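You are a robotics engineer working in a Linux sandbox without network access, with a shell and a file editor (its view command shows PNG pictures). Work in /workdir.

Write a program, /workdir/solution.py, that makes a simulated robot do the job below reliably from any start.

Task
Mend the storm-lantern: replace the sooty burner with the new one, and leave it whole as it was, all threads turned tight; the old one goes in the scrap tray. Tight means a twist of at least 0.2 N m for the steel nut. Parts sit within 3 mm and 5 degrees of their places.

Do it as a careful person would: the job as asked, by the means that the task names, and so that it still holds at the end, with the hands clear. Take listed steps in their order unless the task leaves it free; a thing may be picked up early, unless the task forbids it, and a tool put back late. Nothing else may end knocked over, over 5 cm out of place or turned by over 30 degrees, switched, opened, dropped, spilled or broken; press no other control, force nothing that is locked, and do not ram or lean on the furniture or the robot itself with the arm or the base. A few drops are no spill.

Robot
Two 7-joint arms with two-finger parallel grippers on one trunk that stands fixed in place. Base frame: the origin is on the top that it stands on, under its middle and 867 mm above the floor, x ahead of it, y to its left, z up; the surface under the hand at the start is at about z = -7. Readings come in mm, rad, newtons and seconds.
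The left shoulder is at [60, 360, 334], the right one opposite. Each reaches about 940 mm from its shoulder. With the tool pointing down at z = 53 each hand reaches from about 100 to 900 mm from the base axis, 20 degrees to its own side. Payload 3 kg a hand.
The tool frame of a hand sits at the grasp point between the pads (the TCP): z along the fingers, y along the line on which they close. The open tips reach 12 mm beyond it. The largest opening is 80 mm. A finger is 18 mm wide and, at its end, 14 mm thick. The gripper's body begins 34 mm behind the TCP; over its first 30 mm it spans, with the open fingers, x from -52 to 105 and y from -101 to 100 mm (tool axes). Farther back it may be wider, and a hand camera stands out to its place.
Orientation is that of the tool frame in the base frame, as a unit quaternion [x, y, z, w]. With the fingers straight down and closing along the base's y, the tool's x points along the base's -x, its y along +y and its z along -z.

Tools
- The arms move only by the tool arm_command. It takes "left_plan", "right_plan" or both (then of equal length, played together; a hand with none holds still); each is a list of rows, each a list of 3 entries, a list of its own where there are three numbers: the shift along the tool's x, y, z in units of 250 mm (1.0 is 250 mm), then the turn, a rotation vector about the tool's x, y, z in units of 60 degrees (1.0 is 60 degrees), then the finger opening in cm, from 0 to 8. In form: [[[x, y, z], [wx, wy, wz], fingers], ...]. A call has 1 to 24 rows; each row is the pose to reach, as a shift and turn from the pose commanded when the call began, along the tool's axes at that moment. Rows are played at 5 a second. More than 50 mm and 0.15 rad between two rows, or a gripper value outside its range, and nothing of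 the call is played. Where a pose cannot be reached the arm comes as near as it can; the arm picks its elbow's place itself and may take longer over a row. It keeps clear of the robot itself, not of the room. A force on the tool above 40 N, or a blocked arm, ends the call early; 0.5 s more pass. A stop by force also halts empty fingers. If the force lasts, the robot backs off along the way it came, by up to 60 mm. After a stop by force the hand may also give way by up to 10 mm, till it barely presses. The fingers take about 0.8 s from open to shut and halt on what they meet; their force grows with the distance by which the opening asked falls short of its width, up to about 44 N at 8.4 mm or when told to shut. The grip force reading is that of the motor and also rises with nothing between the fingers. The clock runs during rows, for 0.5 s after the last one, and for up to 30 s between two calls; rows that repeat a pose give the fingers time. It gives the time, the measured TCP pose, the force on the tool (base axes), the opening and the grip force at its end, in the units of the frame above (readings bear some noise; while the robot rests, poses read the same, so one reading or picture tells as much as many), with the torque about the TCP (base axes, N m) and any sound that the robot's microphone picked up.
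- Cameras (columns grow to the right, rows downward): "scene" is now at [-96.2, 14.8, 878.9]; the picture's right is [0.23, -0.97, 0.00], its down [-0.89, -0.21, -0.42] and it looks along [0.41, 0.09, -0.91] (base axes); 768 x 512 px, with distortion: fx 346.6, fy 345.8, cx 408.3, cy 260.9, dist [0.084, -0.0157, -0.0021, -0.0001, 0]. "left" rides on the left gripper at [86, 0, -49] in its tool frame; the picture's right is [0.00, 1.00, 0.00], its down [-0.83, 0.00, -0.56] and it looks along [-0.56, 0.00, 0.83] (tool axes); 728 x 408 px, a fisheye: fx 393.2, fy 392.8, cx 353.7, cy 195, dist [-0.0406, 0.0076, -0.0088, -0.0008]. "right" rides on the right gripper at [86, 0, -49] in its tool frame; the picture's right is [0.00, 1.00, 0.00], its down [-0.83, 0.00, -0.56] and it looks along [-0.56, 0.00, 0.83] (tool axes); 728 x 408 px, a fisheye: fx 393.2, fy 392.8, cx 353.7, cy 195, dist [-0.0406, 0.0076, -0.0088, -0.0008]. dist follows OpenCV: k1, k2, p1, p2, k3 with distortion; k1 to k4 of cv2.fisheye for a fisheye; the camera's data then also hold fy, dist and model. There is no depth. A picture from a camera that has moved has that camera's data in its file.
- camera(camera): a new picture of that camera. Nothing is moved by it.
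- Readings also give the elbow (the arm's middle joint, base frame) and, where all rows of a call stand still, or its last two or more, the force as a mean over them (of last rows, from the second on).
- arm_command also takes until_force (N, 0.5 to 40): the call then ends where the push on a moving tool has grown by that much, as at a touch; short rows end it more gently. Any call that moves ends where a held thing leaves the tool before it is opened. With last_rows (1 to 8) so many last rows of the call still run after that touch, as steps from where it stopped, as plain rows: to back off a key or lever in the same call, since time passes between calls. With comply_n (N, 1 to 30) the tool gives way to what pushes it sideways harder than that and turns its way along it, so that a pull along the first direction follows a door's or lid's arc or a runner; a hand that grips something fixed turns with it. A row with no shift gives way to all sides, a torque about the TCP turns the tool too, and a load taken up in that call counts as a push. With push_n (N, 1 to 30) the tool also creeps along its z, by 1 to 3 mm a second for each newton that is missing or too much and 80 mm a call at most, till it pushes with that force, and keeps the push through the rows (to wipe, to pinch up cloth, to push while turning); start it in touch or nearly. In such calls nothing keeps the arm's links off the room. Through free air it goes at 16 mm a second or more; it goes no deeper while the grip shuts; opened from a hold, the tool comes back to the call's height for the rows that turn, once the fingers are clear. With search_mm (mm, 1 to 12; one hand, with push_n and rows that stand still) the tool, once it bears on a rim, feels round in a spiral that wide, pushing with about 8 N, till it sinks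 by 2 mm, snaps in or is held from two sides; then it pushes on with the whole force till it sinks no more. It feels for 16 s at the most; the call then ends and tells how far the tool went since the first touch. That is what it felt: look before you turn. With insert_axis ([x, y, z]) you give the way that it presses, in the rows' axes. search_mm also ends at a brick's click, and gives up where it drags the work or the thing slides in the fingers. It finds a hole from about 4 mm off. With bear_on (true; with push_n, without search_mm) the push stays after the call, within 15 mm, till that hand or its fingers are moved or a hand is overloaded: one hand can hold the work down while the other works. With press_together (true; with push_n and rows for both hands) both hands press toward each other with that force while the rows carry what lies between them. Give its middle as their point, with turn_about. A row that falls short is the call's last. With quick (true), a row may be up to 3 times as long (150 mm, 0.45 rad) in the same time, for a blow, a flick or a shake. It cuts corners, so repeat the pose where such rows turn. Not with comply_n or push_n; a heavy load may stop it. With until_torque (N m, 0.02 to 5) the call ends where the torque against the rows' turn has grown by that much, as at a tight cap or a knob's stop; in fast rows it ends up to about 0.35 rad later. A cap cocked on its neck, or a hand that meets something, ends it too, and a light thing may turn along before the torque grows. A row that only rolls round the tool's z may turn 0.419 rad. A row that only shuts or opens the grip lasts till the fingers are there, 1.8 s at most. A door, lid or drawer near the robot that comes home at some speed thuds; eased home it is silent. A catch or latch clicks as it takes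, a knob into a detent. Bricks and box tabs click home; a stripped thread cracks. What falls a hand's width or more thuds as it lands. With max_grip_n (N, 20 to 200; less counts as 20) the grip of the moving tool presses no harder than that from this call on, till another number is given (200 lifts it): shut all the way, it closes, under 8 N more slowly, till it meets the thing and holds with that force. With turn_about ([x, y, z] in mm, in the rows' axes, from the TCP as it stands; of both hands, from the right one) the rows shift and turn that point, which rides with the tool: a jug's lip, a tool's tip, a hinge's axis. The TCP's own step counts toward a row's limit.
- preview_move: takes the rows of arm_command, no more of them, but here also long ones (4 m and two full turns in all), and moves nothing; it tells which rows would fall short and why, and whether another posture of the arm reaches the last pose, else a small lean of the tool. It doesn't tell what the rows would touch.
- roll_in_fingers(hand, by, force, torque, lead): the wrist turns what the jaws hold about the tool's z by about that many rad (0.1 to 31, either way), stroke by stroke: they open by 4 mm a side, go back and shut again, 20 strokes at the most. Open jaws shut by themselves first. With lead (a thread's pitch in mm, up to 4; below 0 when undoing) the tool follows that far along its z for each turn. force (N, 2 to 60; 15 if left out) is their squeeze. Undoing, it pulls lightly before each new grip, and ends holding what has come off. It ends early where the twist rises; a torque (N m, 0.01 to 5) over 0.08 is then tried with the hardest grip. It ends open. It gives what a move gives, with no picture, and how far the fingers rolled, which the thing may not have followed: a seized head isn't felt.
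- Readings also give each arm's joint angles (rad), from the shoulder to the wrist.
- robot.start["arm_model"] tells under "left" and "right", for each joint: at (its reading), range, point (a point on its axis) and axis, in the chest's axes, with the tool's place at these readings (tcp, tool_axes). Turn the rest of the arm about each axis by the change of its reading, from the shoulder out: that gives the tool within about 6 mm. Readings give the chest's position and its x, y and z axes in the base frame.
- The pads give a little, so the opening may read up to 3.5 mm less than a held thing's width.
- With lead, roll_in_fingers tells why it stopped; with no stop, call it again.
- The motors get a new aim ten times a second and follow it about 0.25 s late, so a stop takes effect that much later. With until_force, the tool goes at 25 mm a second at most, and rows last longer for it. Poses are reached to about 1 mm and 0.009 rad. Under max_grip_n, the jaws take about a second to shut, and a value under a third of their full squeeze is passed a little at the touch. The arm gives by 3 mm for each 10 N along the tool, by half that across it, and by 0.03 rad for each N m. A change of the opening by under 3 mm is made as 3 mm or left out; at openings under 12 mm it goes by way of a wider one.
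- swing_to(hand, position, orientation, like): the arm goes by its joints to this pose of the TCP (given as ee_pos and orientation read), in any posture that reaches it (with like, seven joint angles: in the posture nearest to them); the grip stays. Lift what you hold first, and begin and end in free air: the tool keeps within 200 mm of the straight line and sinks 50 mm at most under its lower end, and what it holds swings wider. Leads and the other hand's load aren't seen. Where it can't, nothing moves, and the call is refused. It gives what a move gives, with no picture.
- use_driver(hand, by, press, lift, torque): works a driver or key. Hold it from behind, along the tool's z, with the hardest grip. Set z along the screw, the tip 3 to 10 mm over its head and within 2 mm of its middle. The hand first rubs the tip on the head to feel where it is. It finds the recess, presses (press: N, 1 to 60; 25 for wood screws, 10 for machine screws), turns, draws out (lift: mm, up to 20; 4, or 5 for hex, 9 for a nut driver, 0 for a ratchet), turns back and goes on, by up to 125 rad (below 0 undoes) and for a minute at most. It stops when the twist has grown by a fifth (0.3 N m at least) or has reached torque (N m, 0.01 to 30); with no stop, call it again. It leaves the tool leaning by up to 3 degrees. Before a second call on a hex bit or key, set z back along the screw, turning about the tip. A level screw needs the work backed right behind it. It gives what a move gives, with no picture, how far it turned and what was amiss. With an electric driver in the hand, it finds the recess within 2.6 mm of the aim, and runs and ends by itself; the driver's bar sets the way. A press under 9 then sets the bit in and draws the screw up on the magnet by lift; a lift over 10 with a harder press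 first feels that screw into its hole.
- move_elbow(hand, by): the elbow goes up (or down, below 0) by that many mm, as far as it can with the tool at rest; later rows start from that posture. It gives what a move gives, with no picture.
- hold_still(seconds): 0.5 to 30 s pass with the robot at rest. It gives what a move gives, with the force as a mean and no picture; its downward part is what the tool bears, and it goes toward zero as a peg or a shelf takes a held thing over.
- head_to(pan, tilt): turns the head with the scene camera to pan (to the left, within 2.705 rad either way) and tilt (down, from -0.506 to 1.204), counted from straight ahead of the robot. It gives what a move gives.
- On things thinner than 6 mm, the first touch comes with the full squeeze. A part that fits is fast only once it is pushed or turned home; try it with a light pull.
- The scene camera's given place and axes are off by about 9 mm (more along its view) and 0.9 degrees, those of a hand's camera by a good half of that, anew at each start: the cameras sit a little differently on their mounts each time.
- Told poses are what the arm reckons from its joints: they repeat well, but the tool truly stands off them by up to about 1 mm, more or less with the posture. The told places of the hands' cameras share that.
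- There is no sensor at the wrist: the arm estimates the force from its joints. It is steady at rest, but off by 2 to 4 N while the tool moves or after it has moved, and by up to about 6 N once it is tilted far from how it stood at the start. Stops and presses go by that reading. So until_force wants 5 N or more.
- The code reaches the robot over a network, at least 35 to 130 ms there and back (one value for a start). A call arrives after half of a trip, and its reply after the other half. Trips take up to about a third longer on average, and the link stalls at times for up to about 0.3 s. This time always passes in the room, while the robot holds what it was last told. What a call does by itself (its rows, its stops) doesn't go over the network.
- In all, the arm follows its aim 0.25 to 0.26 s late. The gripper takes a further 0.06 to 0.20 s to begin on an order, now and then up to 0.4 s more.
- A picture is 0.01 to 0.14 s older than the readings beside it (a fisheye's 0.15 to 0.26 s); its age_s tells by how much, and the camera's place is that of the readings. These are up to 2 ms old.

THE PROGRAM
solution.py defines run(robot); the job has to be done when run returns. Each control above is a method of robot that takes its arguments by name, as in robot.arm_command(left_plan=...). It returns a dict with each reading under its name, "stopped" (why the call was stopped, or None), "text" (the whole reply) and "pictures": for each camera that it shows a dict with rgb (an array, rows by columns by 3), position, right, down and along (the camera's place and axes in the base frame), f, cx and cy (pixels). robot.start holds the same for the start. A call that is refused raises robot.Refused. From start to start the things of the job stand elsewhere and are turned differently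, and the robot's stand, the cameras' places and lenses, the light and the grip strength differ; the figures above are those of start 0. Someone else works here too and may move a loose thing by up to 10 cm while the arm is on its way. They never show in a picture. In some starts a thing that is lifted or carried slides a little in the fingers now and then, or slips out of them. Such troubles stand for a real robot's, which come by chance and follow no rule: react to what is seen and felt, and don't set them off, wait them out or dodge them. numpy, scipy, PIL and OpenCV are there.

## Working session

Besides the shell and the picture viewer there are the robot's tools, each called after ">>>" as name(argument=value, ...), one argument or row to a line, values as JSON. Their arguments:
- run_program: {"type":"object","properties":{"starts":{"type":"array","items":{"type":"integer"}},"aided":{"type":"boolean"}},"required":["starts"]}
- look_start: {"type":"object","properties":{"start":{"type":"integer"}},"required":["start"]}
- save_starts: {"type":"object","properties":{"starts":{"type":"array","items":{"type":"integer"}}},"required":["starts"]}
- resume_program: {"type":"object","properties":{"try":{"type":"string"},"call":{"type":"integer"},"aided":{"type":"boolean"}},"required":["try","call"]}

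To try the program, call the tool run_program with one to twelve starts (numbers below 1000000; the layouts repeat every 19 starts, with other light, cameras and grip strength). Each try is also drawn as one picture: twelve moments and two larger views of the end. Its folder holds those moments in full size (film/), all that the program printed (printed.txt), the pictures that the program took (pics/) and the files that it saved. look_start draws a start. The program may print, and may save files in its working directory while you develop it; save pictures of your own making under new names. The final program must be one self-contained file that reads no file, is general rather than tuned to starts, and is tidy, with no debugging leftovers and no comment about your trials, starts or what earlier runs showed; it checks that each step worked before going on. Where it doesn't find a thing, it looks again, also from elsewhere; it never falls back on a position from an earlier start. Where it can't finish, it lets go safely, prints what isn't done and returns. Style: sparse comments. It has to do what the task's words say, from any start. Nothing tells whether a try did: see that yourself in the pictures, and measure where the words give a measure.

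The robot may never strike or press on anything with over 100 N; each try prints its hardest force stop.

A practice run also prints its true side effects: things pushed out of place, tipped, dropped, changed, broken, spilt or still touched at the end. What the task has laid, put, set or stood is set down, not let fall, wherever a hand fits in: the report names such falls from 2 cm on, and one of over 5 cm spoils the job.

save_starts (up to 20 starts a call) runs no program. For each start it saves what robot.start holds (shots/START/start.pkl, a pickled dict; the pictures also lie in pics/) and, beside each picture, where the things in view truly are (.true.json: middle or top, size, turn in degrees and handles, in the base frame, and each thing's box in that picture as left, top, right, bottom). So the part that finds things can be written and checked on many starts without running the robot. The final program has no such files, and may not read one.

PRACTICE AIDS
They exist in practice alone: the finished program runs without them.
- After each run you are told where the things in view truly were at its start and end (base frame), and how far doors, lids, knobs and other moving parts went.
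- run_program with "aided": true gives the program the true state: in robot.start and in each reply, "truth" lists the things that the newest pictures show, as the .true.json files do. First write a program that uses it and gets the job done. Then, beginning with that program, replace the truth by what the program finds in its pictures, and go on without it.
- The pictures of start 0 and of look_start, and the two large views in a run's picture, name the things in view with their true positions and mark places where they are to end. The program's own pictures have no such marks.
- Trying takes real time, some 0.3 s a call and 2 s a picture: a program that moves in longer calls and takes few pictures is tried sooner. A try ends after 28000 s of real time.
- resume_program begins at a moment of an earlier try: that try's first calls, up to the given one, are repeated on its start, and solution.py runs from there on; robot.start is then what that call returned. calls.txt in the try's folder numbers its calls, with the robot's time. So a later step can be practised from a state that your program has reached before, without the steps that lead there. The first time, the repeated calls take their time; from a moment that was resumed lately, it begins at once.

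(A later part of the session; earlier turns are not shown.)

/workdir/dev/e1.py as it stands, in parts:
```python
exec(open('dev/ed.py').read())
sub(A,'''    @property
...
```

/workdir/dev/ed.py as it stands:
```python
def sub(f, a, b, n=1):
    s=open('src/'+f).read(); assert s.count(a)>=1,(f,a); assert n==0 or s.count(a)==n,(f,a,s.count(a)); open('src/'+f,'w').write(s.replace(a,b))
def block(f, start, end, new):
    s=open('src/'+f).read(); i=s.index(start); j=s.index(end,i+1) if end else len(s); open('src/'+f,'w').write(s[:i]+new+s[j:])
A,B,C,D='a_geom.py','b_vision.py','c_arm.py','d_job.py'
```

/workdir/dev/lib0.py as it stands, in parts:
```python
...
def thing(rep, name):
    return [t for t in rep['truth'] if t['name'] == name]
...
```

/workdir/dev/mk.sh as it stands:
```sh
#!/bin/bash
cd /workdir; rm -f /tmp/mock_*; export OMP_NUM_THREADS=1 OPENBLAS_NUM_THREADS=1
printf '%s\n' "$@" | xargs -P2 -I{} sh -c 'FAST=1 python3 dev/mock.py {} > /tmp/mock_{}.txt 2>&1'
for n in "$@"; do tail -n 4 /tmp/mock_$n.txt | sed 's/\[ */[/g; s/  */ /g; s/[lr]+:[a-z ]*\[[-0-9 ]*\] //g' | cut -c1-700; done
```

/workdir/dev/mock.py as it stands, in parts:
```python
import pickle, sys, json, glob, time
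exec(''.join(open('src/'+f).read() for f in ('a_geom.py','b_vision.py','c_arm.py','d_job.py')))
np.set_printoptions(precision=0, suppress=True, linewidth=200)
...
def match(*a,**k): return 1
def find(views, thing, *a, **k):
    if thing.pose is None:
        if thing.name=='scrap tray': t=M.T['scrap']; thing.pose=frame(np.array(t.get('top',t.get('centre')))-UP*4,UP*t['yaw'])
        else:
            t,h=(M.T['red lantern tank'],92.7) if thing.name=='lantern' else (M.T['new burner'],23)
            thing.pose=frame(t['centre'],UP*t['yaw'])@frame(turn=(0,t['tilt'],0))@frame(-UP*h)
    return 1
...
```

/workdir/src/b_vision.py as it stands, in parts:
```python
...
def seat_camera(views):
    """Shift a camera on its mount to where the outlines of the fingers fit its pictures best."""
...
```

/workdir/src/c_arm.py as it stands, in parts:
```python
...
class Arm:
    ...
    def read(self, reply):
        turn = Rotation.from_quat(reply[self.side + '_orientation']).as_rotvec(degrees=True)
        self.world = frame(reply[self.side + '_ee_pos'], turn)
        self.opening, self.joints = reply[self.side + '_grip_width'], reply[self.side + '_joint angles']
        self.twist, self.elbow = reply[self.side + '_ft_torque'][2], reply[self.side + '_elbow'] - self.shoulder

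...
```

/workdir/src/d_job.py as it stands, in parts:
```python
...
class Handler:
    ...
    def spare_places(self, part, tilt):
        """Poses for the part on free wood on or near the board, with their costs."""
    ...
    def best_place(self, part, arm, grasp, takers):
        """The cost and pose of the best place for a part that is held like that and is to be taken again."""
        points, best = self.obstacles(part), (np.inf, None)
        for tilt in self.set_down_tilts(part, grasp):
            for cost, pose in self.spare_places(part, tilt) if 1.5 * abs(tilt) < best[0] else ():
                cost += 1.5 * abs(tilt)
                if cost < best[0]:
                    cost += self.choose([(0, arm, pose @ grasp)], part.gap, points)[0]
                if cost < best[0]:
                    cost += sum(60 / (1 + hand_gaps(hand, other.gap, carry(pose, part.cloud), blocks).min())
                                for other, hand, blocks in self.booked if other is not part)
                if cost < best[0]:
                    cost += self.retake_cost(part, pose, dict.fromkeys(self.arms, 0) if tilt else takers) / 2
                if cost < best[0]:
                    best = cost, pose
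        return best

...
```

```bash
cd /workdir && sed -n 400,720p src/d_job.py
```

```text
        self.hood = Part('hood', HOOD, lantern, (0, 0, 151.5), 26, 16.5, 16.5, 65, 80)
        self.chimney = Part('chimney', CHIMNEY, lantern, (0, 0, 49), 9, 101, 95, 55, 80, squeeze=20, tilts=(0, 90))
        self.sooty, self.new = (
            Part(name, burner(paint, wick), lantern, (0, 0, 39), 10, 32, 20, 33, 48, tilts=(0, 51, 90, 121))
            for name, paint, wick in (('sooty burner', 'soot', 'soot'), ('new burner', 'brass', 'white')))
        fitted = [*self.nuts, self.hood, self.chimney, self.sooty]
        for part in fitted:
            part.pose, part.base, part.lost = raised(part.seat, -THREAD * (part in self.nuts)), self.lantern, False
        super().__init__(robot, [self.lantern, self.tray, self.new, *fitted])
        self.plans = {}

    def steps(self):
        yield 'draw the hands back', self.draw_back
        yield 'find the lantern, the tray and the new burner', self.get_bearings
        yield 'plan where to set things aside', self.allot
        yield 'get the new burner ready', self.prepare
        yield from self.opening()
        yield 'put the sooty burner in the scrap tray', self.scrap
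        yield from self.closing()
        for _ in range(2):
            yield 'make sure that the new burner sits in its socket', self.review
        yield 'make sure that the sooty burner is still in the tray', self.scrap

    def opening(self):
        for nut in self.nuts:
            yield 'undo a nut and set it aside', partial(self.unscrew, nut)
        for part in (self.hood, self.chimney):
            yield f'take the {part.name} off', partial(self.remove, part)
        for nut in self.nuts:
            yield 'clear a nut out of the way', partial(self.remove, nut, 0)

    def closing(self):
        for part in (self.new, self.chimney, self.hood):
            yield f'fit the {part.name}', partial(self.install, part)
        for nut in self.nuts:
            yield 'put a nut on and run it down', partial(self.run_down, nut)
        for nut in self.nuts[::-1]:
            yield 'tighten a nut', partial(self.tighten, nut)

    def attempt(self, step):
        """Repeat a step till it tells that it is done."""
        self.detours = 0
        for arm in self.arms:
            arm.refused.clear()
        for _ in range(TRIES):
            try:
                for arm in self.arms:
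                    arm.recover()
                for thing in self.things:
                    if thing.lost and thing.pose is not None and thing.base not in self.arms:
                        self.locate(thing)
                if step():
                    return
            except (Setback, self.active.robot.Refused) as trouble:
                print(f'Trying again: {trouble}')
        raise Failure('it went wrong too often')

    def draw_back(self):
        for arm in self.arms:
            arm.draw_back()
        return True

    def get_bearings(self):
        views = self.survey()
        for arm in self.arms:
            seat_camera([view for view in views if view.camera is arm.camera])
        self.locate(self.lantern, views)
        self.calibrate()
        for thing in (self.new, self.tray):
            thing.lost = find(views, thing, self.others(thing), self.bench) == 0
        self.bench.chart(views, self.scene, self.lantern)
        for thing in (self.new, self.tray):
            self.locate(thing, views)
        stand = Thing('burner stand', STAND, tilts=(0,))
        if find(views, stand, self.scene, self.bench) > .3 and self.bench.overhang(stand.bulk[:2]) < 0:
            stand.lost = False
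            self.things.append(stand)
        return True

    def calibrate(self):
        """Find how the cameras sit on the hands, from looks at the lantern from all round."""
        views, free = [], {self.lantern: (9, 9, 9, .01, .01, 9)}
        for arm in sorted(self.arms, key=lambda arm: arm is not self.active):
            own = list(self.circle(arm, self.lantern.centre))
            views += own
            free[arm.camera] = 4, 4, 4, .6, .6, .6
            for slacks in ((24, 18, 14) + COARSE, COARSE):
                fit(views, free, self.scene, slacks)
            if len(own) < 2 or match(own, self.lantern, self.scene) < SURE:
                raise Setback('the looks at the lantern do not agree')

    def circle(self, arm, target):
        away, middle = unit((target - arm.shoulder) * (1, 1, 0)), bearing(target - arm.shoulder) - 45 * arm.sign
        for turn, pitch in ((0, 25), (-60, 0), (-120, 0), (60, 0), (120, 0)):
            options = [(abs(slant - pitch) / 5 + abs(out) / 60 + rise / 50, arm,
                        backed(hand_pose(target + out * away, middle + turn, slant), 90 + rise))
                       for slant in (0, 25) for out in (0, 50, -50, 100) for rise in (0, 50)]
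            _, _, pose = self.choose(options, 80, self.obstacles())
            if pose is not None:
                with suppress(Setback):
                    self.travel(arm, pose)
                    yield arm.snap()

    def allot(self):
        """Before anything is set aside, book the room that the hands and the hood will need."""
        fitted, hood = [thing for thing in self.things if thing.base is self.lantern], self.hood
        for part, pose in ((self.new, self.new.goal), (self.sooty, raised(self.tray.world, 4))):
            self.book(part, pose, self.grasps(part, pose, fitted))
        best = np.inf, hood.world
        for (arm, *_), (cost, hand) in sorted(self.grasps(hood, hood.world, fitted).items(), key=lambda item: item[1][0])[:6]:
            extra, pose = self.best_place(hood, arm, inv(hood.world) @ hand, {arm: 0})
            best = min(best, (2 * cost + extra, pose), key=FIRST)
        self.plans[hood] = self.grasps(hood, best[1], fitted)
        self.book(hood, best[1], self.plans[hood])
        return True

    def prepare(self):
        """While the table is still clear, stand the new burner where the hand that will fit it can take it."""
        part = self.new
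        onward = self.grasps(part, part.goal, [thing for thing in self.things if thing.base is self.lantern])
        if part.base is None:
            key, hand = self.best_grasp(part, onward)
            if key and (key in onward or not onward or self.detours > 4):
                self.book(part, part.world, {key: (0, hand)})
                return True
            self.take(part, onward)
        self.set_aside(part, onward)

    def remove(self, part, height=100):
        """Set a part aside if it is on the lantern, or lies on something that is more than that high."""
        under = self.bench.level(part.bulk[:2], self.others(part))
        if part.base is self.lantern or part.base is None and min(under, part.bulk[2]) > self.bench.top + height:
            self.take(part, self.plans.get(part))
        self.unload()
        return True

    def scrap(self):
        part, floor = self.sooty, raised(self.tray.world, 4)
        inside = part.base is None and (np.abs(carry(inv(floor), part.bulk)) < (42, 32, 32)).all()
        if inside and (not part.dropped or part.fumbles > 3):
            return True
        poses = [floor @ part.resting(90, yaw) for yaw in (90, 270) if part.tilt > 25] + [floor]
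        onward = {key: grasp for pose in poses for key, grasp in self.grasps(part, pose).items()}
        if part.base not in self.arms:
            self.take(part, onward)
        options = [(abs(tilt) / 5, part.base, floor @ part.resting(tilt, yaw) @ inv(part.pose))
                   for tilt in self.set_down_tilts(part, inv(part.pose)) for yaw in range(0, 360, 10)]
        _, _, hand = self.choose(options, part.gap + 4, self.obstacles())
        if hand is None:
            self.set_aside(part, onward)
        else:
            self.set_down(part, hand, self.tray)

    def install(self, part):
        if part.base is self.lantern and not part.dropped:
            return True
        if part.base not in self.arms:
            self.take(part, self.grasps(part, part.goal))
        arm, seat = part.base, part.goal
        options = [(0, arm, turned(seat, spin) @ inv(part.pose)) for spin in range(0, 360, 4 if part.round else 360)]
        _, _, hand = self.choose(options, part.gap, self.obstacles())
        if hand is None or part.lost:
            self.set_aside(part, self.grasps(part, seat))
        else:
            self.insert(part, inv(self.lantern.world) @ hand @ part.pose)

    def insert(self, part, place):
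        """Lower the held part into its place, feeling round a little where it lands too high."""
        def hand(x=0, y=0):
            return self.lantern.world @ place @ frame((x, y, 0)) @ inv(part.pose)

        arm = part.base
        for height in (max(part.depth + 45, self.lantern.top + 15 - place[2, 3]), part.depth + 10):
            self.travel(arm, raised(hand(), height), hand())
            self.watch(arm, self.lantern)
        for offset in ((0, 0), (1.1, 0), (-1.1, 0), (0, 1.1), (0, -1.1), (2.2, 0), (-2.2, 0)):
            home = hand(*offset)
            arm.settle(raised(home, part.depth + 2))
            arm.move(raised(home, 1.5 if part in self.nuts else -1), step=2, until_force=7)
            if arm.world[2, 3] - home[2, 3] < 4.5:
                return self.release(arm, self.lantern)
            arm.move(raised(home, part.depth + 10), step=5)
            self.watch(arm, self.lantern)
        self.set_aside(part)
        raise Setback(f'the {part.name} did not go into its place')

    def stroke(self, nut, short):
        """The longest turn that one grip can give the nut: its angle, the arm, and its clockwise end.
        The fingers have room to open at its ends; all along it if it may be cut short."""
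        points, options = self.obstacles(nut), []
        for pitch, arm in product((0, 20, -15, 30), self.arms):
            if pitch and any(option[0] > (60 if short else 170) for option in options):
                break
            middle = bearing(nut.centre - arm.shoulder) - 45 * arm.sign
            poses = [hand_pose(nut.centre, middle + 4 * k, pitch) for k in range(-37, 38)]
            roomy = [hand_gaps(raised(pose, -3 * short), nut.gap, points).min() > 1.2 for pose in poses]
            free = [self.effort(arm, pose) + self.effort(arm, backed(pose, 36)) < np.inf
                    and (wide or not short and hand_gaps(pose, nut.width, points).min() > 1)
                    for pose, wide in zip(poses, roomy)]
            for _, span in groupby(range(len(poses)), free.__getitem__):
                ends = [k for k in span if free[k] and roomy[k]]
                if ends:
                    options.append((4 * (ends[-1] - ends[0]), arm, poses[ends[0]]))
        if short and not any(option[0] > 45 for option in options):
            return self.stroke(nut, False)
        if not any(option[0] > 30 for option in options):
            self.stuck('no hand can turn the nut')
        return max(options, key=lambda option: option[0] * (1.4 if option[1] is self.active else 1))

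    def grip_nut(self, nut, sense, squeeze, short=False):
        """Grip the nut afresh for a turn in that sense; give the arm and the angle that it has room for."""
        angle, arm, hand = self.stroke(nut, short)
        hand = turned(hand, angle * (sense < 0))
        if apart(arm.aim, backed(hand, 36))[0] < 4:
            arm.revolve(arm.polar(hand)[5] - arm.polar(arm.aim)[5])
        self.close_in(arm, nut, hand)
        if not -1 < nut.turns - nut.sunk < 1.8:
            nut.turns = min(nut.sunk + .6, THREAD)
            raise Setback('the nut has not followed its thread')
        arm.grip(nut, squeeze)
        return arm, angle

    @staticmethod
    def turn_nut(arm, nut, angle):
        yaw = arm.polar(arm.world)[5]
        try:
            arm.revolve(angle, angle / 360)
        finally:
            nut.wind((yaw - arm.polar(arm.world)[5]) / 360)

    def leave_nut(self, arm, nut):
        """Open no wider than the hood's cap allows."""
        room = hand_gaps(arm.aim, nut.width, self.obstacles(nut))[0]
        arm.fingers(float(np.clip(nut.width + 2 * room - 3, nut.width + 4, nut.gap)))
        arm.move(backed(arm.aim, 36), step=20 if room > 6 else 4)
        arm.gap = nut.gap

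    def unscrew(self, nut):
        while nut.base is self.lantern and not nut.dropped:
            arm, angle = self.grip_nut(nut, 1, 200 if nut.turns > THREAD - .1 else 30)
            self.turn_nut(arm, nut, angle)
            if nut.turns > -.2:
                self.leave_nut(arm, nut)
            else:
                self.lift(arm, nut)
        return self.remove(nut)

    def run_down(self, nut):
        if nut.base is not self.lantern or nut.dropped:
            nut.turns = 0
            return self.install(nut)
        while nut.turns < THREAD - .15:
            left = 360 * (THREAD - .1 - nut.turns)
            arm, angle = self.grip_nut(nut, -1, 20, short=left < 300)
            if nut.turns < 1.5:
                arm.move(raised(arm.aim, -.6))
            self.turn_nut(arm, nut, -min(angle, left))
            self.leave_nut(arm, nut)
        return True

    def tighten(self, nut):
        """Turn in short steps, pressing the lantern onto the table, till the twist has been felt for a while."""
        arm, angle = self.grip_nut(nut, -1, 200, short=True)
        arm.move(raised(arm.aim, -4))
        idle, stood, felt = arm.twist, self.lantern.pose, 0
        for _ in range(angle // 8):
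            arm.revolve(-8, turn=4)
            felt += arm.twist - idle > TIGHT
            track([arm.snap()], self.lantern, self.lantern.spread(3, .1), self.scene)
            dragged = apart(stood, self.lantern.pose)[1] > 4
            if dragged or felt > 6:
                break
        self.leave_nut(arm, nut)
        self.watch(arm, nut)
        return (dragged or felt > 3) and nut.sunk > THREAD - 1.5

    def review(self):
        """Look at the new burner through the glass; if it has jumped out of its socket, fit it anew."""
        for _ in range(3):
            self.new.pose = self.new.seat
            views = self.look_at(self.new)
            if not views:
                return True
            self.follow(views, self.lantern)
            score = track(views, self.new, self.new.spread(1, 1), self.scene)
            wick = views[0].project(carry(self.new.world, [[self.new.solids[-1].middle - UP]]))
            if score + sample(likeness(views[0].tones(), 'steel'), wick).item() / 2 > .42:
                return True
            self.active.refused.append(self.active.aim)
        print('The new burner is out of its socket: opening the lantern again')
        for _, step in self.opening():
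            self.attempt(step)
        self.lose(self.new)
        for _, step in self.closing():
            self.attempt(step)
        return True

    def finish(self):
        """Put down whatever is still held and take the hands away."""
        for _ in range(TRIES):
            with suppress(Setback):
                for arm in self.arms:
                    arm.recover()
                self.unload()
        for arm in 2 * self.arms:
            with suppress(Setback):
                self.park(arm)


def run(robot):
    job = Repair(robot)
    steps = list(job.steps())
    try:
        while steps:
            job.attempt(steps[0][1])
            steps.pop(0)
    except Failure as trouble:
        print(f'Stopped: {trouble}. Not done: ' + '; '.join(name for name, _ in steps))
    job.finish()
```

```bash
cd /workdir && cat src/b_vision.py
```

```text
# ---------------------------------------------------------------- vision

# Weights of the relative step in red, green and blue from outside to inside, and of any step.
CUES = {'red': (1, -1, 0, 0), 'brass': (0, 1, -1, .15), 'blue': (-1, 0, 1, 0), 'rim': (-3, 0, 4, 0),
        'white': (.2, .3, .5, 0), 'hollow': (0, -1, 0, 0), 'soot': (-2, 2, -1, 0),
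        **dict.fromkeys(('dark', 'brown'), (-.33, -.33, -.33, 0)),
        **dict.fromkeys(('steel', 'face', 'post', 'hole'), (0, 0, 0, 1))}
# Mean and spread of log red/green, log green/blue and log brightness, counted from the table's wood.
TINTS = {'red': ((.62, -.27, -.6), (.25, .2, 1)), 'brass': ((.08, .42, -.3), (.12, .22, 1)),
         'blue': ((-.46, -.53, -.5), (.2, .2, 1)), 'steel': ((-.2, -.32, 0), (.09, .12, .6)),
         'glass': ((-.14, -.18, 0), (.06, .1, .4)), 'soot': ((-.13, -.23, -1.15), (.15, .2, .5)),
         'brown': ((.085, -.085, -.7), (.05, .08, .3))}
HUE = (1, -.3, .09)  # this mix of the three cancels the wood's grain
CELL = 4
GRID = np.stack(np.meshgrid(np.arange(60., 600, CELL), np.arange(-720., 720, CELL), indexing='ij'), -1)
ON_ROBOT = (GRID[..., 0] < 162) & (np.abs(np.abs(GRID[..., 1]) - 360) < 105)
COARSE, FINE = (12, 9, 7, 5, 4, 3, 2, 1.5, 1.2, 1.2), (4, 3, 2, 1.5, 1.2, 1.2)


class View:
    """A picture from a hand's camera."""

    def __init__(self, picture, tool, camera, opening):
        self.lens, self.tool, self.camera = picture, tool, camera
        self.rgb = cv2.GaussianBlur(picture['rgb'].astype(np.float32), (0, 0), 0.6)
        self.hand = [Body(FINGER, tool @ np.diag([1, s, 1, 1]) @ frame((0, opening / 2, 0))) for s in (1, -1)]

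    @property
    def pose(self):
        return self.tool @ self.camera.pose

    def project(self, points):
        p, lens = carry(inv(self.pose), points), self.lens
        r = np.hypot(p[..., 0], p[..., 1]) + 1e-9
        t = np.minimum(np.arctan2(r, p[..., 2]), 1.3)
        scale = t * np.polyval([*lens['dist'][3::-1], 1], t * t) / r
        return p[..., :2] * scale[..., None] * (lens['f'], lens['fy']) + (lens['cx'], lens['cy'])

    def sees(self, uv):
        return ((uv > 3) & (uv < np.array(self.rgb.shape[1::-1]) - 4)).all(-1)

    def tones(self, hidden=()):
        """Colours in the terms of TINTS; NaN where the hand or a hidden body is."""
        log = np.log(cv2.GaussianBlur(self.rgb, (0, 0), 1) + 8)
        tones = np.dstack([log[..., 0] - log[..., 1], log[..., 1] - log[..., 2], log.mean(2)])
        woody = (np.abs(tones[..., :2] - (.24, .36)) < (.15, .22)).all(2)
        if woody.any():
            tones -= np.median(tones[woody], axis=0)
        mask = np.zeros(tones.shape[:2], np.uint8)
        for body in [*self.hand, *hidden]:
            for solid in body.solids:
                uv = self.project(carry(body.world, solid.points))
                if self.sees(uv).any():
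                    cv2.fillConvexPoly(mask, cv2.convexHull(uv.astype(np.int32)), 1)
        tones[morph(mask, cv2.MORPH_DILATE, 7)] = np.nan
        return tones

    def flatten(self, image, z):
        """The image laid on GRID at that height; NaN outside the picture."""
        uv = self.project(np.dstack([GRID, np.full(GRID.shape[:2], z)]))
        return np.where(self.sees(uv), sample(image, uv), np.nan)


def disc(radius):
    return cv2.getStructuringElement(cv2.MORPH_ELLIPSE, (2 * radius + 1,) * 2)


def morph(mask, how, radius):
    return cv2.morphologyEx(mask.astype(np.uint8), how, disc(radius)) > 0


def cells(points):
    """The columns and rows of GRID that lie under the points."""
    return (points[..., 1::-1] - GRID[0, 0, ::-1]) / CELL


def footprints(things):
    mask = np.zeros(GRID.shape[:2], np.uint8)
    for thing in things:
        cv2.fillConvexPoly(mask, cv2.convexHull(cells(thing.points).round().astype(np.int32)), 1)
    return mask > 0


def sample(image, uv):
    return cv2.remap(np.asarray(image, np.float32), uv.astype(np.float32), None, cv2.INTER_LINEAR,
                     borderMode=cv2.BORDER_REPLICATE)


def outline(view, body, scene):
    """Visible points on the body's silhouettes, with their pixels, outward normals and paints."""
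    world, eye = body.world, view.pose[:3, 3]
    own_eye = carry(inv(world), eye)
    pieces = [(np.zeros((0, 3)), np.zeros((0, 3)), np.zeros(0, str))]
    for solid in body.solids:
        ahead, rays = unit(solid.middle - own_eye), solid.points - own_eye
        edge_on = solid.faces is None and solid.paint in ('face', 'dark') and abs(ahead[2]) < .2
        if solid.paint is None or edge_on or (rays @ ahead).min() < 5:
            continue
        across = unit(np.cross(ahead, (.3, .5, .8)))
        flat = np.c_[rays @ across, rays @ np.cross(ahead, across)] / (rays @ ahead)[:, None] * view.lens['f']
        rim = cv2.convexHull(flat.astype(np.float32), returnPoints=False).ravel()
        rim = np.r_[rim, rim[0]]
        arc = np.r_[0, np.cumsum(norm(np.diff(flat[rim], axis=0), axis=1))]
        count = int(np.clip(arc[-1] / 4, 10, 120))
        at = np.interp((np.arange(count) + .5) / count * arc[-1], arc, np.arange(len(arc)))
        a, b = solid.points[rim[at.astype(int)]], solid.points[rim[at.astype(int) + 1]]
        pieces.append((a + (b - a) * (at % 1)[:, None], unit(b - a), np.full(count, solid.paint)))
    own, along, paint = (np.concatenate(x) for x in zip(*pieces))
    points = carry(world, own)
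    uv = view.project(points)
    shown = view.sees(uv) & ((paint != 'bore') | (np.abs(along[:, 2]) > .9))
    for other in [*scene, *view.hand] if shown.any() else ():
        back = inv(other.world)
        theirs, their_eye = carry(back, points), carry(back, eye)
        for solid in other.solids:
            hidden, backed = solid.cut(theirs, their_eye)
            shown &= ~hidden & ~(backed & (paint == str(solid.paint)))
    tangent = unit(view.project(carry(world, own + 0.1 * along)) - uv)
    normal = tangent[:, ::-1] * (1, -1) * np.linalg.det(world)
    return points[shown], uv[shown], normal[shown], paint[shown]


def nearest_edges(view, uv, normal, paint, slack):
    """For each outline pixel: how far along its normal a fitting edge lies, and a weight from 0 to 1."""
    if not len(uv):
        return np.zeros((2, 0))
    steps = np.arange(-2.5 * slack - 4, 2.5 * slack + 4.01, 0.5)
    line = uv[:, None] + normal[:, None] * steps[:, None]
    tangent = normal[:, None, ::-1] * (-1, 1)
    profile = sum(sample(view.rgb, line + k * tangent) for k in (-1.2, 0, 1.2)) / 3
    behind = gaussian_filter1d(profile, 10, axis=1) + 12
    change = -6 * gaussian_filter1d(profile, 1.2, axis=1, order=1) / behind
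    cue = np.array([CUES.get(p, (0, 0, 0, 0)) for p in paint])
    edge = (change * cue[:, None, :3]).sum(2) + cue[:, 3:] * np.sqrt((change ** 2).mean(2))
    if 'soot' in paint:  # in front of the blue tray
        edge = np.maximum(edge, change @ (1, 0, -1.5))
    if 'glass' in paint:  # glass only draws the colour behind it a little toward grey
        edge += 3 * (change * unit((82, 82, 77) / behind - 1)).sum(2) * ~cue.any(1)[:, None]
        edge /= 1 + (maximum_filter1d(norm(change * behind, axis=2), 9) / 65) ** 6
    edge = np.maximum(edge, 0)
    before, here, after, steps = edge[:, :-2], edge[:, 1:-1], edge[:, 2:], steps[1:-1]
    weight = ((here >= before) & (here > after)) * here ** 2 / (here ** 2 + .15 ** 2) * np.exp(-.5 * (steps / slack) ** 2)
    offset = steps + .25 * np.clip((after - before) / np.maximum(2 * here - before - after, 1e-9), -1, 1)
    best = np.arange(len(uv)), weight.argmax(1)
    return offset[best], weight[best]


def fit(views, free, scene, slacks=FINE):
    """Move the free bodies, each within its spread (3 shifts, 3 turns), till outlines and edges agree."""
    spread = np.concatenate(list(free.values())).astype(float)
    moved = np.zeros(len(spread))
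    for slack in slacks:
        stiffness, pull = np.diag(spread ** -2), -moved / spread ** 2
        for view in views:
            for body in [*scene, *view.hand]:
                movers = [(6 * k, b) for k, b in enumerate(free) if b in (body, body.base, view.camera)]
                if not movers:
                    continue
                points, uv, normal, paint = outline(view, body, scene)
                offset, weight = nearest_edges(view, uv, normal, paint, slack)
                slope = ((view.project(points[:, None] + .1 * np.eye(3)) - uv[:, None]) * normal[:, None]).sum(2) / .1
                jacobian = np.zeros((len(points), len(spread)))
                for k, mover in movers:
                    if mover is view.camera:
                        axes, pivot = -view.tool[:3, :3], view.pose[:3, 3]
                    else:
                        axes, pivot = world_of(mover.base)[:3, :3], mover.centre
                    jacobian[:, k:k + 6] = np.c_[slope @ axes, np.radians(np.cross(points - pivot, slope) @ axes)]
                weighted = jacobian.T * weight / max(slack, 3) ** 2
                stiffness += weighted @ jacobian
                pull += weighted @ offset
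        step = np.linalg.solve(stiffness, pull)
        moved += step
        for body, own_step in zip(free, step.reshape(-1, 6)):
            body.nudge(own_step)


def seat_camera(views):
    """Shift a camera on its mount to where the outlines of the fingers fit its pictures best."""
    view, shifts = views[0], np.array(list(product(np.arange(-21, 22, 1.5), repeat=3)))
    points, _, normal, paint = map(np.concatenate, zip(*(outline(view, finger, []) for finger in view.hand)))
    uv, score = view.project(points - (shifts @ view.tool[:3, :3].T)[:, None]), -(norm(shifts, axis=1) / 80) ** 2
    for view in views:
        blue = cv2.GaussianBlur(np.log(view.rgb[..., 2] + 12), (0, 0), 2)
        step = sample(blue, uv - 4 * normal) - sample(blue, uv + 4 * normal)
        score += np.tanh(3 * step * np.where(paint == 'white', 1, -1)).mean(1) / len(views)
    view.camera.nudge(np.r_[shifts[score.argmax()], 0, 0, 0])


def match(views, thing, scene, slack=1.5):
    """The share of the outline of a thing, and of what it carries, that the pictures confirm."""
    bodies = [thing] + [body for body in scene if body.base is thing]
    weights = np.concatenate([nearest_edges(view, *outline(view, body, scene)[1:], slack)[1]
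                              for view in views for body in bodies])
    return weights.sum() / (len(weights) + 5)


def in_sight(views, thing, scene):
    """How many points of the thing's outline nothing hides."""
    return sum(len(outline(view, thing, scene)[0]) for view in views)


def track(views, thing, spread, scene):
    """Fit one thing, anew from poses close by while its outline is in doubt; give its match."""
    rng, start, best = np.random.default_rng(0), thing.pose, (-1, None)
    for k in range(14 if thing.paint == 'glass' else 6):
        thing.pose = start if k < 2 else best[1]
        thing.nudge((k > 1) * .6 * np.minimum(spread, 4) * rng.normal(size=6))
        fit(views, {thing: spread}, scene, COARSE if k == 1 else FINE)
        score = match(views, thing, scene)
        if score > best[0] + .02:
            best = score, thing.pose
        if k and best[0] > .45 and thing.paint != 'glass':
            break
    score, thing.pose = best
    return score


def top_view(views, images, z):
    layers = np.array([view.flatten(image, z) for view, image in zip(views, images)])
    return np.nansum(layers, axis=0) / (np.isfinite(layers).sum(0) + .2)


def contrast(layer, points, rim=3):
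    """At each cell: the layer's mean in the footprint of the points, less its mean on a rim round it."""
    corners = np.round(points[:, 1::-1] / CELL).astype(np.int32)
    half = int(np.abs(corners).max()) + rim
    inside = cv2.fillConvexPoly(np.zeros((2 * half + 1,) * 2), cv2.convexHull(corners + half), 1)
    outside = cv2.dilate(inside, disc(rim)) - inside
    return cv2.filter2D(layer, -1, inside / inside.sum() - outside / outside.sum(), borderType=cv2.BORDER_CONSTANT)


def likeness(tones, paint):
    if paint == 'glass':
        return np.clip(tones @ (-5, -5, -1.5), -1, 1.5) * (np.abs(tones) < (.3, .4, .8)).all(2)
    mean, spread = TINTS[paint]
    return np.exp(-.5 * (((tones - mean) / spread) ** 2).sum(2))


def masked(points, eye, bodies):
    """Which of the points the bodies hide from the eye."""
    return np.any([solid.cut(carry(inv(body.world), points), carry(inv(body.world), eye))[0]
                   for body in bodies for solid in body.solids], axis=0)


def hue_match(view, tones, thing, others):
    """How well the better half of the thing's bulk shows its colour."""
    points = carry(thing.world, .7 * thing.solids[0].cloud + .3 * thing.solids[0].middle)
    uv = view.project(points)
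    like = np.nan_to_num(likeness(sample(tones, uv[None]), thing.paint)[0])
    like *= view.sees(uv) & ~masked(points, view.pose[:3, 3], others)
    return np.sort(like)[len(like) // 2:].mean()


def sightings(views, tones, thing, scene, bench):
    """Places where the thing's colour stands out, best first, each as the poses it may have there."""
    images, poses = [likeness(image, thing.paint) for image in tones], thing.rests()
    shape = np.concatenate([carry(frame() if body is thing else body.pose, solid.points) for body in scene
                            for solid in body.solids if thing in (body, body.base) and solid.paint == thing.paint])
    scores, layers = np.zeros((len(poses), *GRID.shape[:2])), {}
    ground = bench.level(GRID, scene[1:] if isinstance(thing, Part) else ())
    for score, pose in zip(scores, poses):
        points = carry(pose, shape)
        storeys = [points[chosen] for chosen in (points[:, 2] < 100, points[:, 2] >= 100) if chosen.any()]
        for storey in storeys:
            z = round(storey[:, 2].mean(), -1)
            if z not in layers:
                layers[z] = top_view(views, images, ground + z)
            score += contrast(layers[z], storey) / len(storeys)
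    scores *= bench.likely ** 2
    least = max(0.1, 0.4 * scores.max())
    for _ in range(5):
        i, j = np.unravel_index(scores.argmax(), scores.shape)[1:]
        here = scores[:, i, j]
        if here.max() < least:
            return
        place = frame((*GRID[i, j], ground[i, j]))
        yield [place @ pose for pose, score in zip(poses, here) if score > (.5 if thing.round else .9) * here.max()]
        scores[:, norm(GRID - GRID[i, j], axis=2) < 1.5 * thing.radius + 15] = 0


def askew(views, thing, scene):
    """Try a part in poses in which it leans on something; these score less than level ones."""
    poses, centred = [thing.pose], frame(-thing.solids[0].middle)
    if thing.round and thing.paint != 'glass':
        poses += [frame(thing.bulk, UP * yaw) @ frame(turn=(0, tilt, 0)) @ centred
                  for tilt in (30, 70, 110, 150) for yaw in range(0, 360, 45)]
    for thing.pose in poses:
        fit(views, {thing: (5, 5, 2, 20, 20, 20)}, scene, COARSE)
        yield match(views, thing, scene) - .12


def find(views, thing, others, bench, dismissed=()):
    """Set the thing where the pictures show it best, and tell how well they do."""
    scene, last, loose = [thing, *others], thing.pose, isinstance(thing, Part)
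    taken = [*dismissed, *(other.bulk for other in others if loose and other.round)]
    tones = [view.tones() for view in views]

    def rate(pose):
        thing.pose = pose
        return match(views, thing, scene, 4)

    def refine(pose):
        thing.pose = pose
        fit(views, {thing: thing.spread(15, 4)}, scene, COARSE)
        score = match(views, thing, scene)
        if score > .2:
            score = track(views, thing, thing.spread(4, 1), scene)
        return weigh(score)

    def weigh(score):
        vacant = all(norm(thing.bulk - place) > 22 for place in taken)
        far = last is not None and norm((last - thing.pose)[:2, 3]) > 200
        likely = sample(bench.likely, cells(thing.bulk)[None, None]).item()
        if loose and thing.paint != 'glass':
            score *= min(max(hue_match(*pair, thing, others) for pair in zip(views, tones)) / .7, 1)
        return vacant * score * min(likely, .7 if far else 1) * (1.1 if loose and thing.seated else 1), thing.pose

    seeds = [] if last is None else [last, thing.goal] if loose else [last]
    for poses in sightings(views, tones, thing, scene, bench):
        seeds += sorted(poses, key=rate)[-3:] + poses[:thing.round]
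    score, thing.pose = max([(0, last), *map(refine, seeds)], key=FIRST)
    if loose and .2 < score < .6 and len(views) == 1:
        place = frame((*thing.bulk[:2], thing.points[:, 2].min()))
        score, thing.pose = max((score, thing.pose), *(refine(place @ pose) for pose in thing.rests()), key=FIRST)
        score, thing.pose = max((score, thing.pose), *map(weigh, askew(views, thing, scene)), key=FIRST)
    if last is not None and not thing.round and last[:3, 0] @ thing.pose[:3, 0] < 0:
        thing.pose = thing.pose @ frame(turn=UP * 180)
    return score


class Bench:
    """The table: where the work board lies, what is bare wood, and where other things may stand."""

    def __init__(self):
        self.board, self.top, self.table, self.clutter = frame(), 0., 0., np.zeros((0, 3))
        self.bare, self.likely = ~ON_ROBOT, 1. * ~ON_ROBOT

    def chart(self, views, scene, lantern):
        self.top = lantern.world[2, 3]
        self.table = self.top + BOARD[0, 2]
        tones = [view.tones(scene) for view in views]
        odd = [morph(morph((np.abs(t @ HUE) > .06) | (np.abs(t[..., 1]) > .2) | (t[..., 2] < -.9), cv2.MORPH_OPEN, 1),
                     cv2.MORPH_CLOSE, 8) + 0 * t[..., 0] for t in tones]
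        self.fit_board(views, [np.where(o[..., None] == 0, t, np.nan) for t, o in zip(tones, odd)], scene)

        def wood_behind(z):
            return np.any([view.flatten(image, z) < .5 for view, image in zip(views, odd)], axis=0)

        redness = top_view(views, [np.clip(t @ (1, -.4, 0), -.06, .06) for t in tones], self.table)
        other_wood = cv2.medianBlur(redness.astype(np.float32), 5) > .031
        known = morph(ON_ROBOT | footprints(scene), cv2.MORPH_DILATE, 5)
        taken = morph((other_wood | ~wood_behind(self.table)) & ~known, cv2.MORPH_OPEN, 2)
        taken[-3:] = taken[:, :4] = taken[:, -4:] = True
        self.bare = ~taken & ~ON_ROBOT
        beyond, heights = self.overhang(GRID), self.table + np.arange(10, 400, 30)
        self.likely = np.where(self.bare & (beyond < 150), 1, .7) * ~ON_ROBOT
        layers = [taken, taken, taken & (beyond > 0)]
        for z in heights[3:]:
            above = morph(layers[-1], cv2.MORPH_DILATE, 3) & morph(taken, cv2.MORPH_DILATE, 6)
            layers.append(above & ~wood_behind(z))
        solid = np.array(layers)[:, ::4, ::4]
        solid[heights < 220] |= ((np.abs(beyond - 170) < 12) & (GRID[..., 0] > 300))[::4, ::4]  # glass shows no colour
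        k, i, j = np.nonzero(solid & ~binary_erosion(solid, border_value=1))
        self.clutter = np.c_[GRID[4 * i, 4 * j], heights[k]]

    def fit_board(self, views, tones, scene):
        """The board is yellower than the table and has a thin shadow round it."""
        yellow = top_view(views, [-np.clip(t @ HUE, -.035, .025) for t in tones], self.top)
        light = top_view(views, [t[..., 2] - cv2.GaussianBlur(t[..., 2], (25, 25), 8) for t in tones], self.top)
        turns, scores = [frame(turn=UP * yaw) for yaw in range(-40, 41)], []
        for turn in turns:
            score = contrast(yellow, carry(turn, BOARD), 8) + .3 * contrast(light, carry(turn, BOARD), 1)
            for thing in (thing for thing in scene if not isinstance(thing, Part)):
                score[(np.abs((thing.centre[:2] - GRID) @ turn[:2, :2]) > BOARD[-1, :2] - 30).any(2)] *= .6
            scores.append(score)
        k, i, j = np.unravel_index(np.argmax(scores), np.shape(scores))
        self.board = frame((*GRID[i, j], self.top)) @ turns[k]

    def overhang(self, xy):
        return (np.abs((xy - self.board[:2, 3]) @ self.board[:2, :2]) - BOARD[-1, :2]).max(-1)

    def level(self, xy, things=()):
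        """The height of the wood, or of one of the things where a part can come to lie on it."""
        z = np.where(self.overhang(xy) < 0, self.top, self.table)
        for pose, deck in ((thing.world, solid) for thing in things if not thing.round for solid in thing.solids[:2]):
            off = (xy - carry(pose, deck.middle)[:2]) @ pose[:2, :2] / np.ptp(deck.points, axis=0)[:2]
            z = np.where(norm(off, 4, axis=-1) < .5, np.maximum(z, carry(pose, deck.points)[:, 2].max()), z)
        return z

    def room(self, things):
        """For each cell, the distance to anything but bare wood."""
        return CELL * cv2.distanceTransform((self.bare & ~footprints(things)).astype(np.uint8), cv2.DIST_L2, 5)
```

```bash
cd /workdir && python3 - <<'E'
s=open('dev/mock.py').read()
s=s.replace("def find(views, thing, *a, **k):\n","def seat_camera(*a): pass\ndef find(views, thing, *a, **k):\n    if thing.name=='burner stand': return 0\n")
open('dev/mock.py','w').write(s)
E
timeout 570 dev/mk.sh 0 3 4 8 11 12 15 17
```

```text
0 cpu 54 robot 518 calls 261 pics 87 p10 r-:new [400 340] p10 r-:nut[340 380] r-:nut[400 300] p10 r-:hood[360 20] p10 r-:chim[260 260] r-:soot[234 -98] p51 t51 r-:new [242 142] r-:chim[242 142] p10 r-:hood[242 142] p10 r-:nut[231 88] r+:nut[231 88]x2 p10 r-:nut[253 196] p10 r+:nut[253 196]x3 r+:nut[231 88]
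3 cpu 55 robot 521 calls 265 pics 87 p20 r-:new [300 360] p20 r-:nut[200 -60] r-:nut[420 300] p-10 r-:hood[400 -20] p-10 r-:chim[220 0] r-:soot[300 -153] p51 t51 r-:new [273 106] r-:chim[273 106] p-10 r-:hood[273 106] p-10 p10 r-:nut[259 53] p10 r+:nut[259 53]x2 r-:nut[287 159] r+:nut[287 159]x3 r+:nut[259 53]
4 cpu 52 robot 502 calls 255 pics 87 p50 l-:new [380 80] p50 r-:nut[300 20] r-:nut[240 -80] p-10 r-:hood[380 -100] p-10 r-:chim[360 280] r-:soot[214 3] r-:new [224 190] r-:chim[224 190] p-10 r-:hood[224 190] p-10 r-:nut[234 136] r+:nut[234 136]x2 r-:nut[214 244] r+:nut[214 244]x3 r+:nut[234 136]
8 cpu 62 robot 590 calls 284 pics 90 p50 l-:new [240 -80] p50 p40 l-:new [280 220] p40 l-:nut[420 -120] l-:nut[380 340] r-:hood[380 260] r-:chim[400 60] l-:soot[331 -131] r-:new [276 38] r-:chim[276 38] r-:hood[276 38] l-:nut[275 -17] l+:nut[275 -17]x2 p-10 r-:nut[277 93] p-10 r+:nut[277 93]x3 r+:nut[275 -17]
11 cpu 81 robot 614 calls 316 pics 102 p19 t121 r-:new [259 179] p50 t90 p40 t90 r-:new [239 199] p40 t90 p10 t90 r-:new [239 179] p49 t51 p39 t51 r-:new [239 199] p39 t51 p29 t51 r-:new [259 240] p29 t51 r-:nut[360 340] r-:nut[300 280] r-:hood[380 220] r-:chim[400 80] r-:soot[319 -86] p51 t51 p-11 t51 r-:new [260 240] p40 r-:new [260 55] p-10 r-:chim[260 55] p-10 r-:hood[260 55] p10 r-:nut[270 1] p10 r+:nut[270 1]x2 r-:nut[250 109] r+:nut[250 109]x3 r+:nut[270 1]
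12 cpu 60 robot 534 calls 267 pics 87 p30 r-:new [240 140] p30 r-:nut[260 220] r-:nut[440 -280] l-:hood[360 -340] l-:chim[180 20] l-:soot[289 -254] r-:new [237 -95] l-:chim[237 -95] l-:hood[237 -95] p-10 r-:nut[268 -141] p-10 r+:nut[268 -141]x2 p-10 r-:nut[206 -49] p-10 r+:nut[206 -49]x3 r+:nut[268 -141]
15 cpu 68 robot 603 calls 297 pics 93 p9 t121 r-:new [380 -102] p40 t90 t90 r-:new [381 -121] p39 t51 p-1 t51 l-:new [280 -20] p50 l-:nut[360 -40] r-:nut[360 20] r-:hood[200 -20] r-:chim[360 340] r-:soot[279 -159] p51 t51 r-:new [230 151] p-10 r-:chim[230 151] p-10 r-:hood[230 151] r-:nut[216 98] r+:nut[216 98]x2 p-10 r-:nut[244 204] p-10 r+:nut[244 204]x3 r+:nut[216 98]
17 cpu 56 robot 548 calls 265 pics 87 p40 l-:new [340 320] p40 l-:nut[400 -180] l-:nut[360 260] l-:hood[360 180] l-:chim[380 20] l-:soot[323 -217] r-:new [250 7] r-:chim[250 7] l-:hood[250 7] l-:nut[271 -44] l+:nut[271 -44]x2 p-10 r-:nut[229 58] p-10 r+:nut[229 58]x3 r+:nut[271 -44]
```

```bash
cd /workdir && python3 - <<'E'
exec(open('dev/ed.py').read())
sub(D,"""            for cost, pose in self.spare_places(part, tilt) if 1.5 * abs(tilt) < best[0] else ():
                cost += 1.5 * abs(tilt)
""","""            lying = (1.5 + self.detours) * abs(tilt)
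            for cost, pose in self.spare_places(part, tilt) if lying < best[0] else ():
                cost += lying
""")
E
timeout 570 dev/mk.sh 11 15; cat dev/hook.py dev/fault.py dev/plan1.py
```

```text
11 cpu 78 robot 614 calls 316 pics 102 p19 t121 r-:new [259 179] p50 t90 p40 t90 r-:new [239 199] p40 t90 p10 t90 r-:new [239 179] p49 t51 p39 t51 r-:new [239 199] p39 t51 p29 t51 r-:new [259 240] p29 t51 r-:nut[360 340] r-:nut[300 280] r-:hood[380 220] r-:chim[400 80] r-:soot[319 -86] p51 t51 p-11 t51 r-:new [260 240] p40 r-:new [260 55] p-10 r-:chim[260 55] p-10 r-:hood[260 55] p10 r-:nut[270 1] p10 r+:nut[270 1]x2 r-:nut[250 109] r+:nut[250 109]x3 r+:nut[270 1]
15 cpu 68 robot 603 calls 297 pics 93 p9 t121 r-:new [380 -102] p40 t90 t90 r-:new [381 -121] p39 t51 p-1 t51 l-:new [280 -20] p50 l-:nut[360 -40] r-:nut[360 20] r-:hood[200 -20] r-:chim[360 340] r-:soot[279 -159] p51 t51 r-:new [230 151] p-10 r-:chim[230 151] p-10 r-:hood[230 151] r-:nut[216 98] r+:nut[216 98]x2 p-10 r-:nut[244 204] p-10 r+:nut[244 204]x3 r+:nut[216 98]


# ======== dev hook
import pickle, time, traceback
np.set_printoptions(precision=1, suppress=True, linewidth=220)
LOG, STATE = [], dict(truth=[], clock=0, t0=time.time())
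NAMES = {'lantern': ('red lantern tank', 92.7), 'hood': ('red lantern hood', 21.5), 'nut': ('steel nut', 7.5), 'chimney': ('glass chimney', 55), 'sooty burner': ('sooty burner', 23), 'new burner': ('new burner', 23), 'scrap tray': ('scrap tray', 11), 'burner stand': ('x', 7)}
def err(t):
    n, h = NAMES[t.name]
    if t.pose is None: return t.name + ' None'
    c = carry(t.world, UP * h)
    ts = sorted([x for x in STATE['truth'] if x['name'] == n and 'centre' in x], key=lambda x: norm(c - x['centre']))
    if not ts: return '%s at %s y%.1f t%.0f' % (t.name, c, bearing(t.world[:3, 0]), t.tilt)
    x = ts[0]
    return '%s %s err %s' % (t.name, np.array(x['centre'], int), c - x['centre']) + ('' if t.round else ' yaw %d e%.1f' % (x['yaw'], wrap(bearing(t.world[:3, 0]) - x['yaw'], 180))) + (' tilt %.0f/%d' % (t.tilt, x.get('tilt', 0)) if t.tilt > .6 or x.get('tilt') else '')
import builtins
OUT = open('log.txt', 'w')
def print(*a): builtins.print(*a, file=OUT, flush=True)
def say(*a): print('%6.1f' % STATE['clock'], *a)
class Spy:
    def __init__(s, r): s.r, s.start, s.Refused, s.n = r, r.start, r.Refused, 0
    def __getattr__(s, name):
        def call(**k):
            s.n += 1
            try: rep = getattr(s.r, name)(**k)
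            except s.Refused as e: say('REFUSED', name, str(e)[:150]); raise
            if rep.get('truth'): STATE['truth'] = rep['truth']
            STATE['clock'] = rep.get('clock', STATE['clock']); STATE['n'] = s.n
            if name == 'arm_command':
                side = 'left' if 'left_plan' in k else 'right'
                LOG.append(dict(kind='call', n=s.n, side=side, args=k, rep={a: b for a, b in rep.items() if a != 'pictures'}))
                extra = [l for l in rep['text'].split('\n') if not l.startswith(('clock', 'left_', 'right_', 'chest', 'head ', 'left joints', 'right joints', 'hardest press', 'stops so far'))]
                if extra or rep['stopped']: say('   #%d' % s.n, side, np.array(rep[side + '_ee_pos']), 'f', rep[side + '_wrist_force'], [e[:110] for e in extra])
            if name == 'swing_to': say('   swing', k['hand'][0], np.array(rep[k['hand'] + '_joint angles']), np.array(rep[k['hand'] + '_ee_pos'], int), rep['stopped'] or '')
            if name == 'preview_move' and 'fall short' in rep['text']: say('   preview', rep['text'][:200].replace('\n', ' '))
            return rep
        return call
def wrap_method(cls, name, after):
    old = getattr(cls, name)
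    def new(self, *a, **k):
        out = None
        try:
            out = old(self, *a, **k)
            return out
        finally:
            try: after(self, out, *a, **k)
            except Exception: traceback.print_exc()
    setattr(cls, name, new)
def state():
    j = STATE['job']
    return [(t.name, t.pose, getattr(t.base, 'name', getattr(t.base, 'side', None)), t.lost) for t in j.things]
def on_snap(arm, v):
    STATE['view'] = v
    LOG.append(dict(kind='pic', n=STATE['n'], side=arm.side, lens={k: x for k, x in v.lens.items() if k != 'rgb'}, tool=v.tool, camera=arm.camera.pose, opening=arm.opening, truth=STATE['truth'], before=state()))
def on_watch(j, out, arm, t, *a, **k):
    v = [STATE['view']]; [l for l in LOG if l['kind'] == 'pic'][-1]['after'] = state()
    ts = list(dict.fromkeys([x for x in (t.base, t, arm.load) if isinstance(x, Thing)]))
    say('  watch #%d' % STATE['n'], arm.side[0], ' | '.join('%s s%.2f' % (err(x), match(v, x, [x] + j.others(x))) + (' rel %s' % carry(x.pose, UP * x.height) if x.base else '') for x in ts))
wrap_method(Arm, 'snap', on_snap)
wrap_method(Handler, 'watch', on_watch)
wrap_method(Handler, '__init__', lambda j, o, *a: STATE.update(job=j))
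wrap_method(Handler, 'locate', lambda j, o, t, *a: say(' located #%d' % STATE['n'], 'LOST' * t.lost, err(t), 's%.2f' % match([STATE['view']], t, [t] + j.others(t)) if t.pose is not None else ''))
wrap_method(Repair, 'review', lambda j, o: say(' review #%d' % STATE['n'], err(j.new), 's%.2f' % match([STATE['view']], j.new, j.scene)))
plain_find = find
def find(views, t, *a, **k):
    s = plain_find(views, t, *a, **k); say('  find #%d' % STATE['n'], len(views), 's%.2f' % s, err(t)); return s
wrap_method(Repair, 'calibrate', lambda j, o: say(' calibrated', *[x for arm in j.arms for x in (arm.camera.pose[:3, 3], rotvec(arm.camera.pose))], err(j.lantern)))
wrap_method(Repair, 'attempt', lambda j, o, step: say('DONE #%d' % STATE['n'], getattr(step, 'func', step).__name__, [getattr(a, 'name', a) for a in getattr(step, 'args', [])], 'real %.0f' % (time.time() - STATE['t0'])))
wrap_method(Bench, 'chart', lambda b, o, *a: LOG.append(dict(kind='bench', **vars(b))))
def on_grip(arm, o, part, *a):
    rep = [l for l in LOG if l['kind'] == 'call'][-1]['rep']
    say('  grip #%d' % STATE['n'], arm.side[0], arm.world[:3, 3], 'off', (arm.world - arm.aim)[:3, 3], 'yaw %.0f lean %.0f' % (arm.polar(arm.world)[5], norm(arm.polar(arm.world)[3:5])), 'w', arm.opening, 'gf', rep[arm.side + '_finger_force'], 'f', np.array(rep[arm.side + '_wrist_force']), 'elb %.0f' % rep[arm.side + '_elbow'][2], err(part))
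wrap_method(Arm, 'grip', on_grip)
wrap_method(Arm, 'revolve', lambda arm, o, angle, *a, **k: arm.opening < 28 and say('  turn', angle, 'w', arm.opening, 'tz', arm.twist, [(int(x['centre'][2]), int(x['yaw'])) for x in STATE['truth'] if x['name'] in ('steel nut', 'red lantern tank')]))
wrap_method(Handler, 'fish', lambda j, o, part: say(' FISH #%d' % STATE['n'], err(part)))
plain_run = run
def run(robot):
    try:
        plain_run(Spy(robot))
    except Exception:
        print(traceback.format_exc())
    finally:
        pickle.dump(LOG, open('log.pkl', 'wb'))

# ======== fault injection (dev only)
FAULT = dict(plan=None, holds={}, at=None)
old_hold, old_plan = Arm.hold, Arm.plan
def hold(arm, part):
    old_hold(arm, part)
    if FAULT['plan'] is None:
        rng = FAULT['rng'] = np.random.default_rng(int(abs(arm.robot.start['pictures']['left']['f']) * 1000))
        FAULT['plan'] = PLAN(rng); say('FAULTS', FAULT['plan'])
    key = part.name.split()[0] + ('-' if norm((part.world - part.goal)[:2, 3]) < 8 else '+')
    FAULT['at'] = None
    if key in FAULT['plan']:
        FAULT['plan'].remove(key); FAULT['at'] = arm.aim[2, 3] + FAULT['rng'].uniform(25, {'nut-': 65, 'hood-': 75}.get(key, 160))
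def plan(arm, poses):
    out = old_plan(arm, poses)
    if FAULT['at'] and arm.load and len(poses) > 1 and apart(poses[0], arm.aim)[0] < 50 and poses[-1][2, 3] > FAULT['at']:
        k = next(k for k, p in enumerate(poses) if p[2, 3] > FAULT['at'])
        p = raised(poses[k], FAULT['at'] - poses[k][2, 3])
        say('DROP', arm.load.name, p[:3, 3]); FAULT['at'] = None
        out = old_plan(arm, poses[:k] + [p] * 5 + poses[k:] + poses[-1:] * 4)
        for row in out[arm.side + '_plan'][k:k + 5]: row[2] = min(arm.load.width + 12, 80) / 10
    return out
Arm.hold, Arm.plan = hold, plan
def PLAN(rng): return ['sooty-', 'new+'] + list(rng.choice(['nut-', 'nut-', 'chimney-', 'chimney+', 'nut+', 'hood+'], 1))
```

```bash
cd /workdir && sed "s#open('src/'+f)#open('dev/src_023/'+f)#" dev/mock.py > /tmp/mock_old.py && (OMP_NUM_THREADS=1 FAST=1 python3 /tmp/mock_old.py 11 | tail -1 | sed 's/\[ */[/g; s/  */ /g' | cut -c1-600 &  OMP_NUM_THREADS=1 FAST=1 DBG=new timeout 200 python3 dev/mock.py 11 | cut -c1-260 | head -20; wait)
```

```text
11 cpu 2 robot 93 calls 34 pics 17 
11 cpu 60 robot 599 calls 280 pics 90 l+:new [363 316] p-21 t121 l-:new [360 379] p49 t51 l+:nut[270 1] l-:nut[400 -120] l+:nut[250 109] l-:nut[420 -80] r+:hood[260 55] r-:hood[380 240] r+:chim[260 55] r-:chim[240 180] r+:soot[260 55] r-:soot[319 -86] p51 t51 r+:new [360 379] p-11 t51 r-:new [380 320] p40 r+:new [380 320] r-:new [260 55] r+:chim[240 180] r-:chim[260 55] r+:hood[380 240] r-:hood[260 55] l+:nut[400 -120] l-:nut[270 1] l+:nut[270 1]x2 l+:nut[420 -80] p10 l-:nut[250 109] p10 l+:nut[250 109]x3 l+:nut[270 1]Traceback (most recent call last):
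  File "/workdir/dev/mock.py", line 88, in <module>
    try: run(M)
         ~~~^^^
  File "<string>", line 1601, in run
  File "<string>", line 1338, in attempt
  File "<string>", line 1394, in allot
TypeError: gr() takes 3 positional arguments but 4 were given
```

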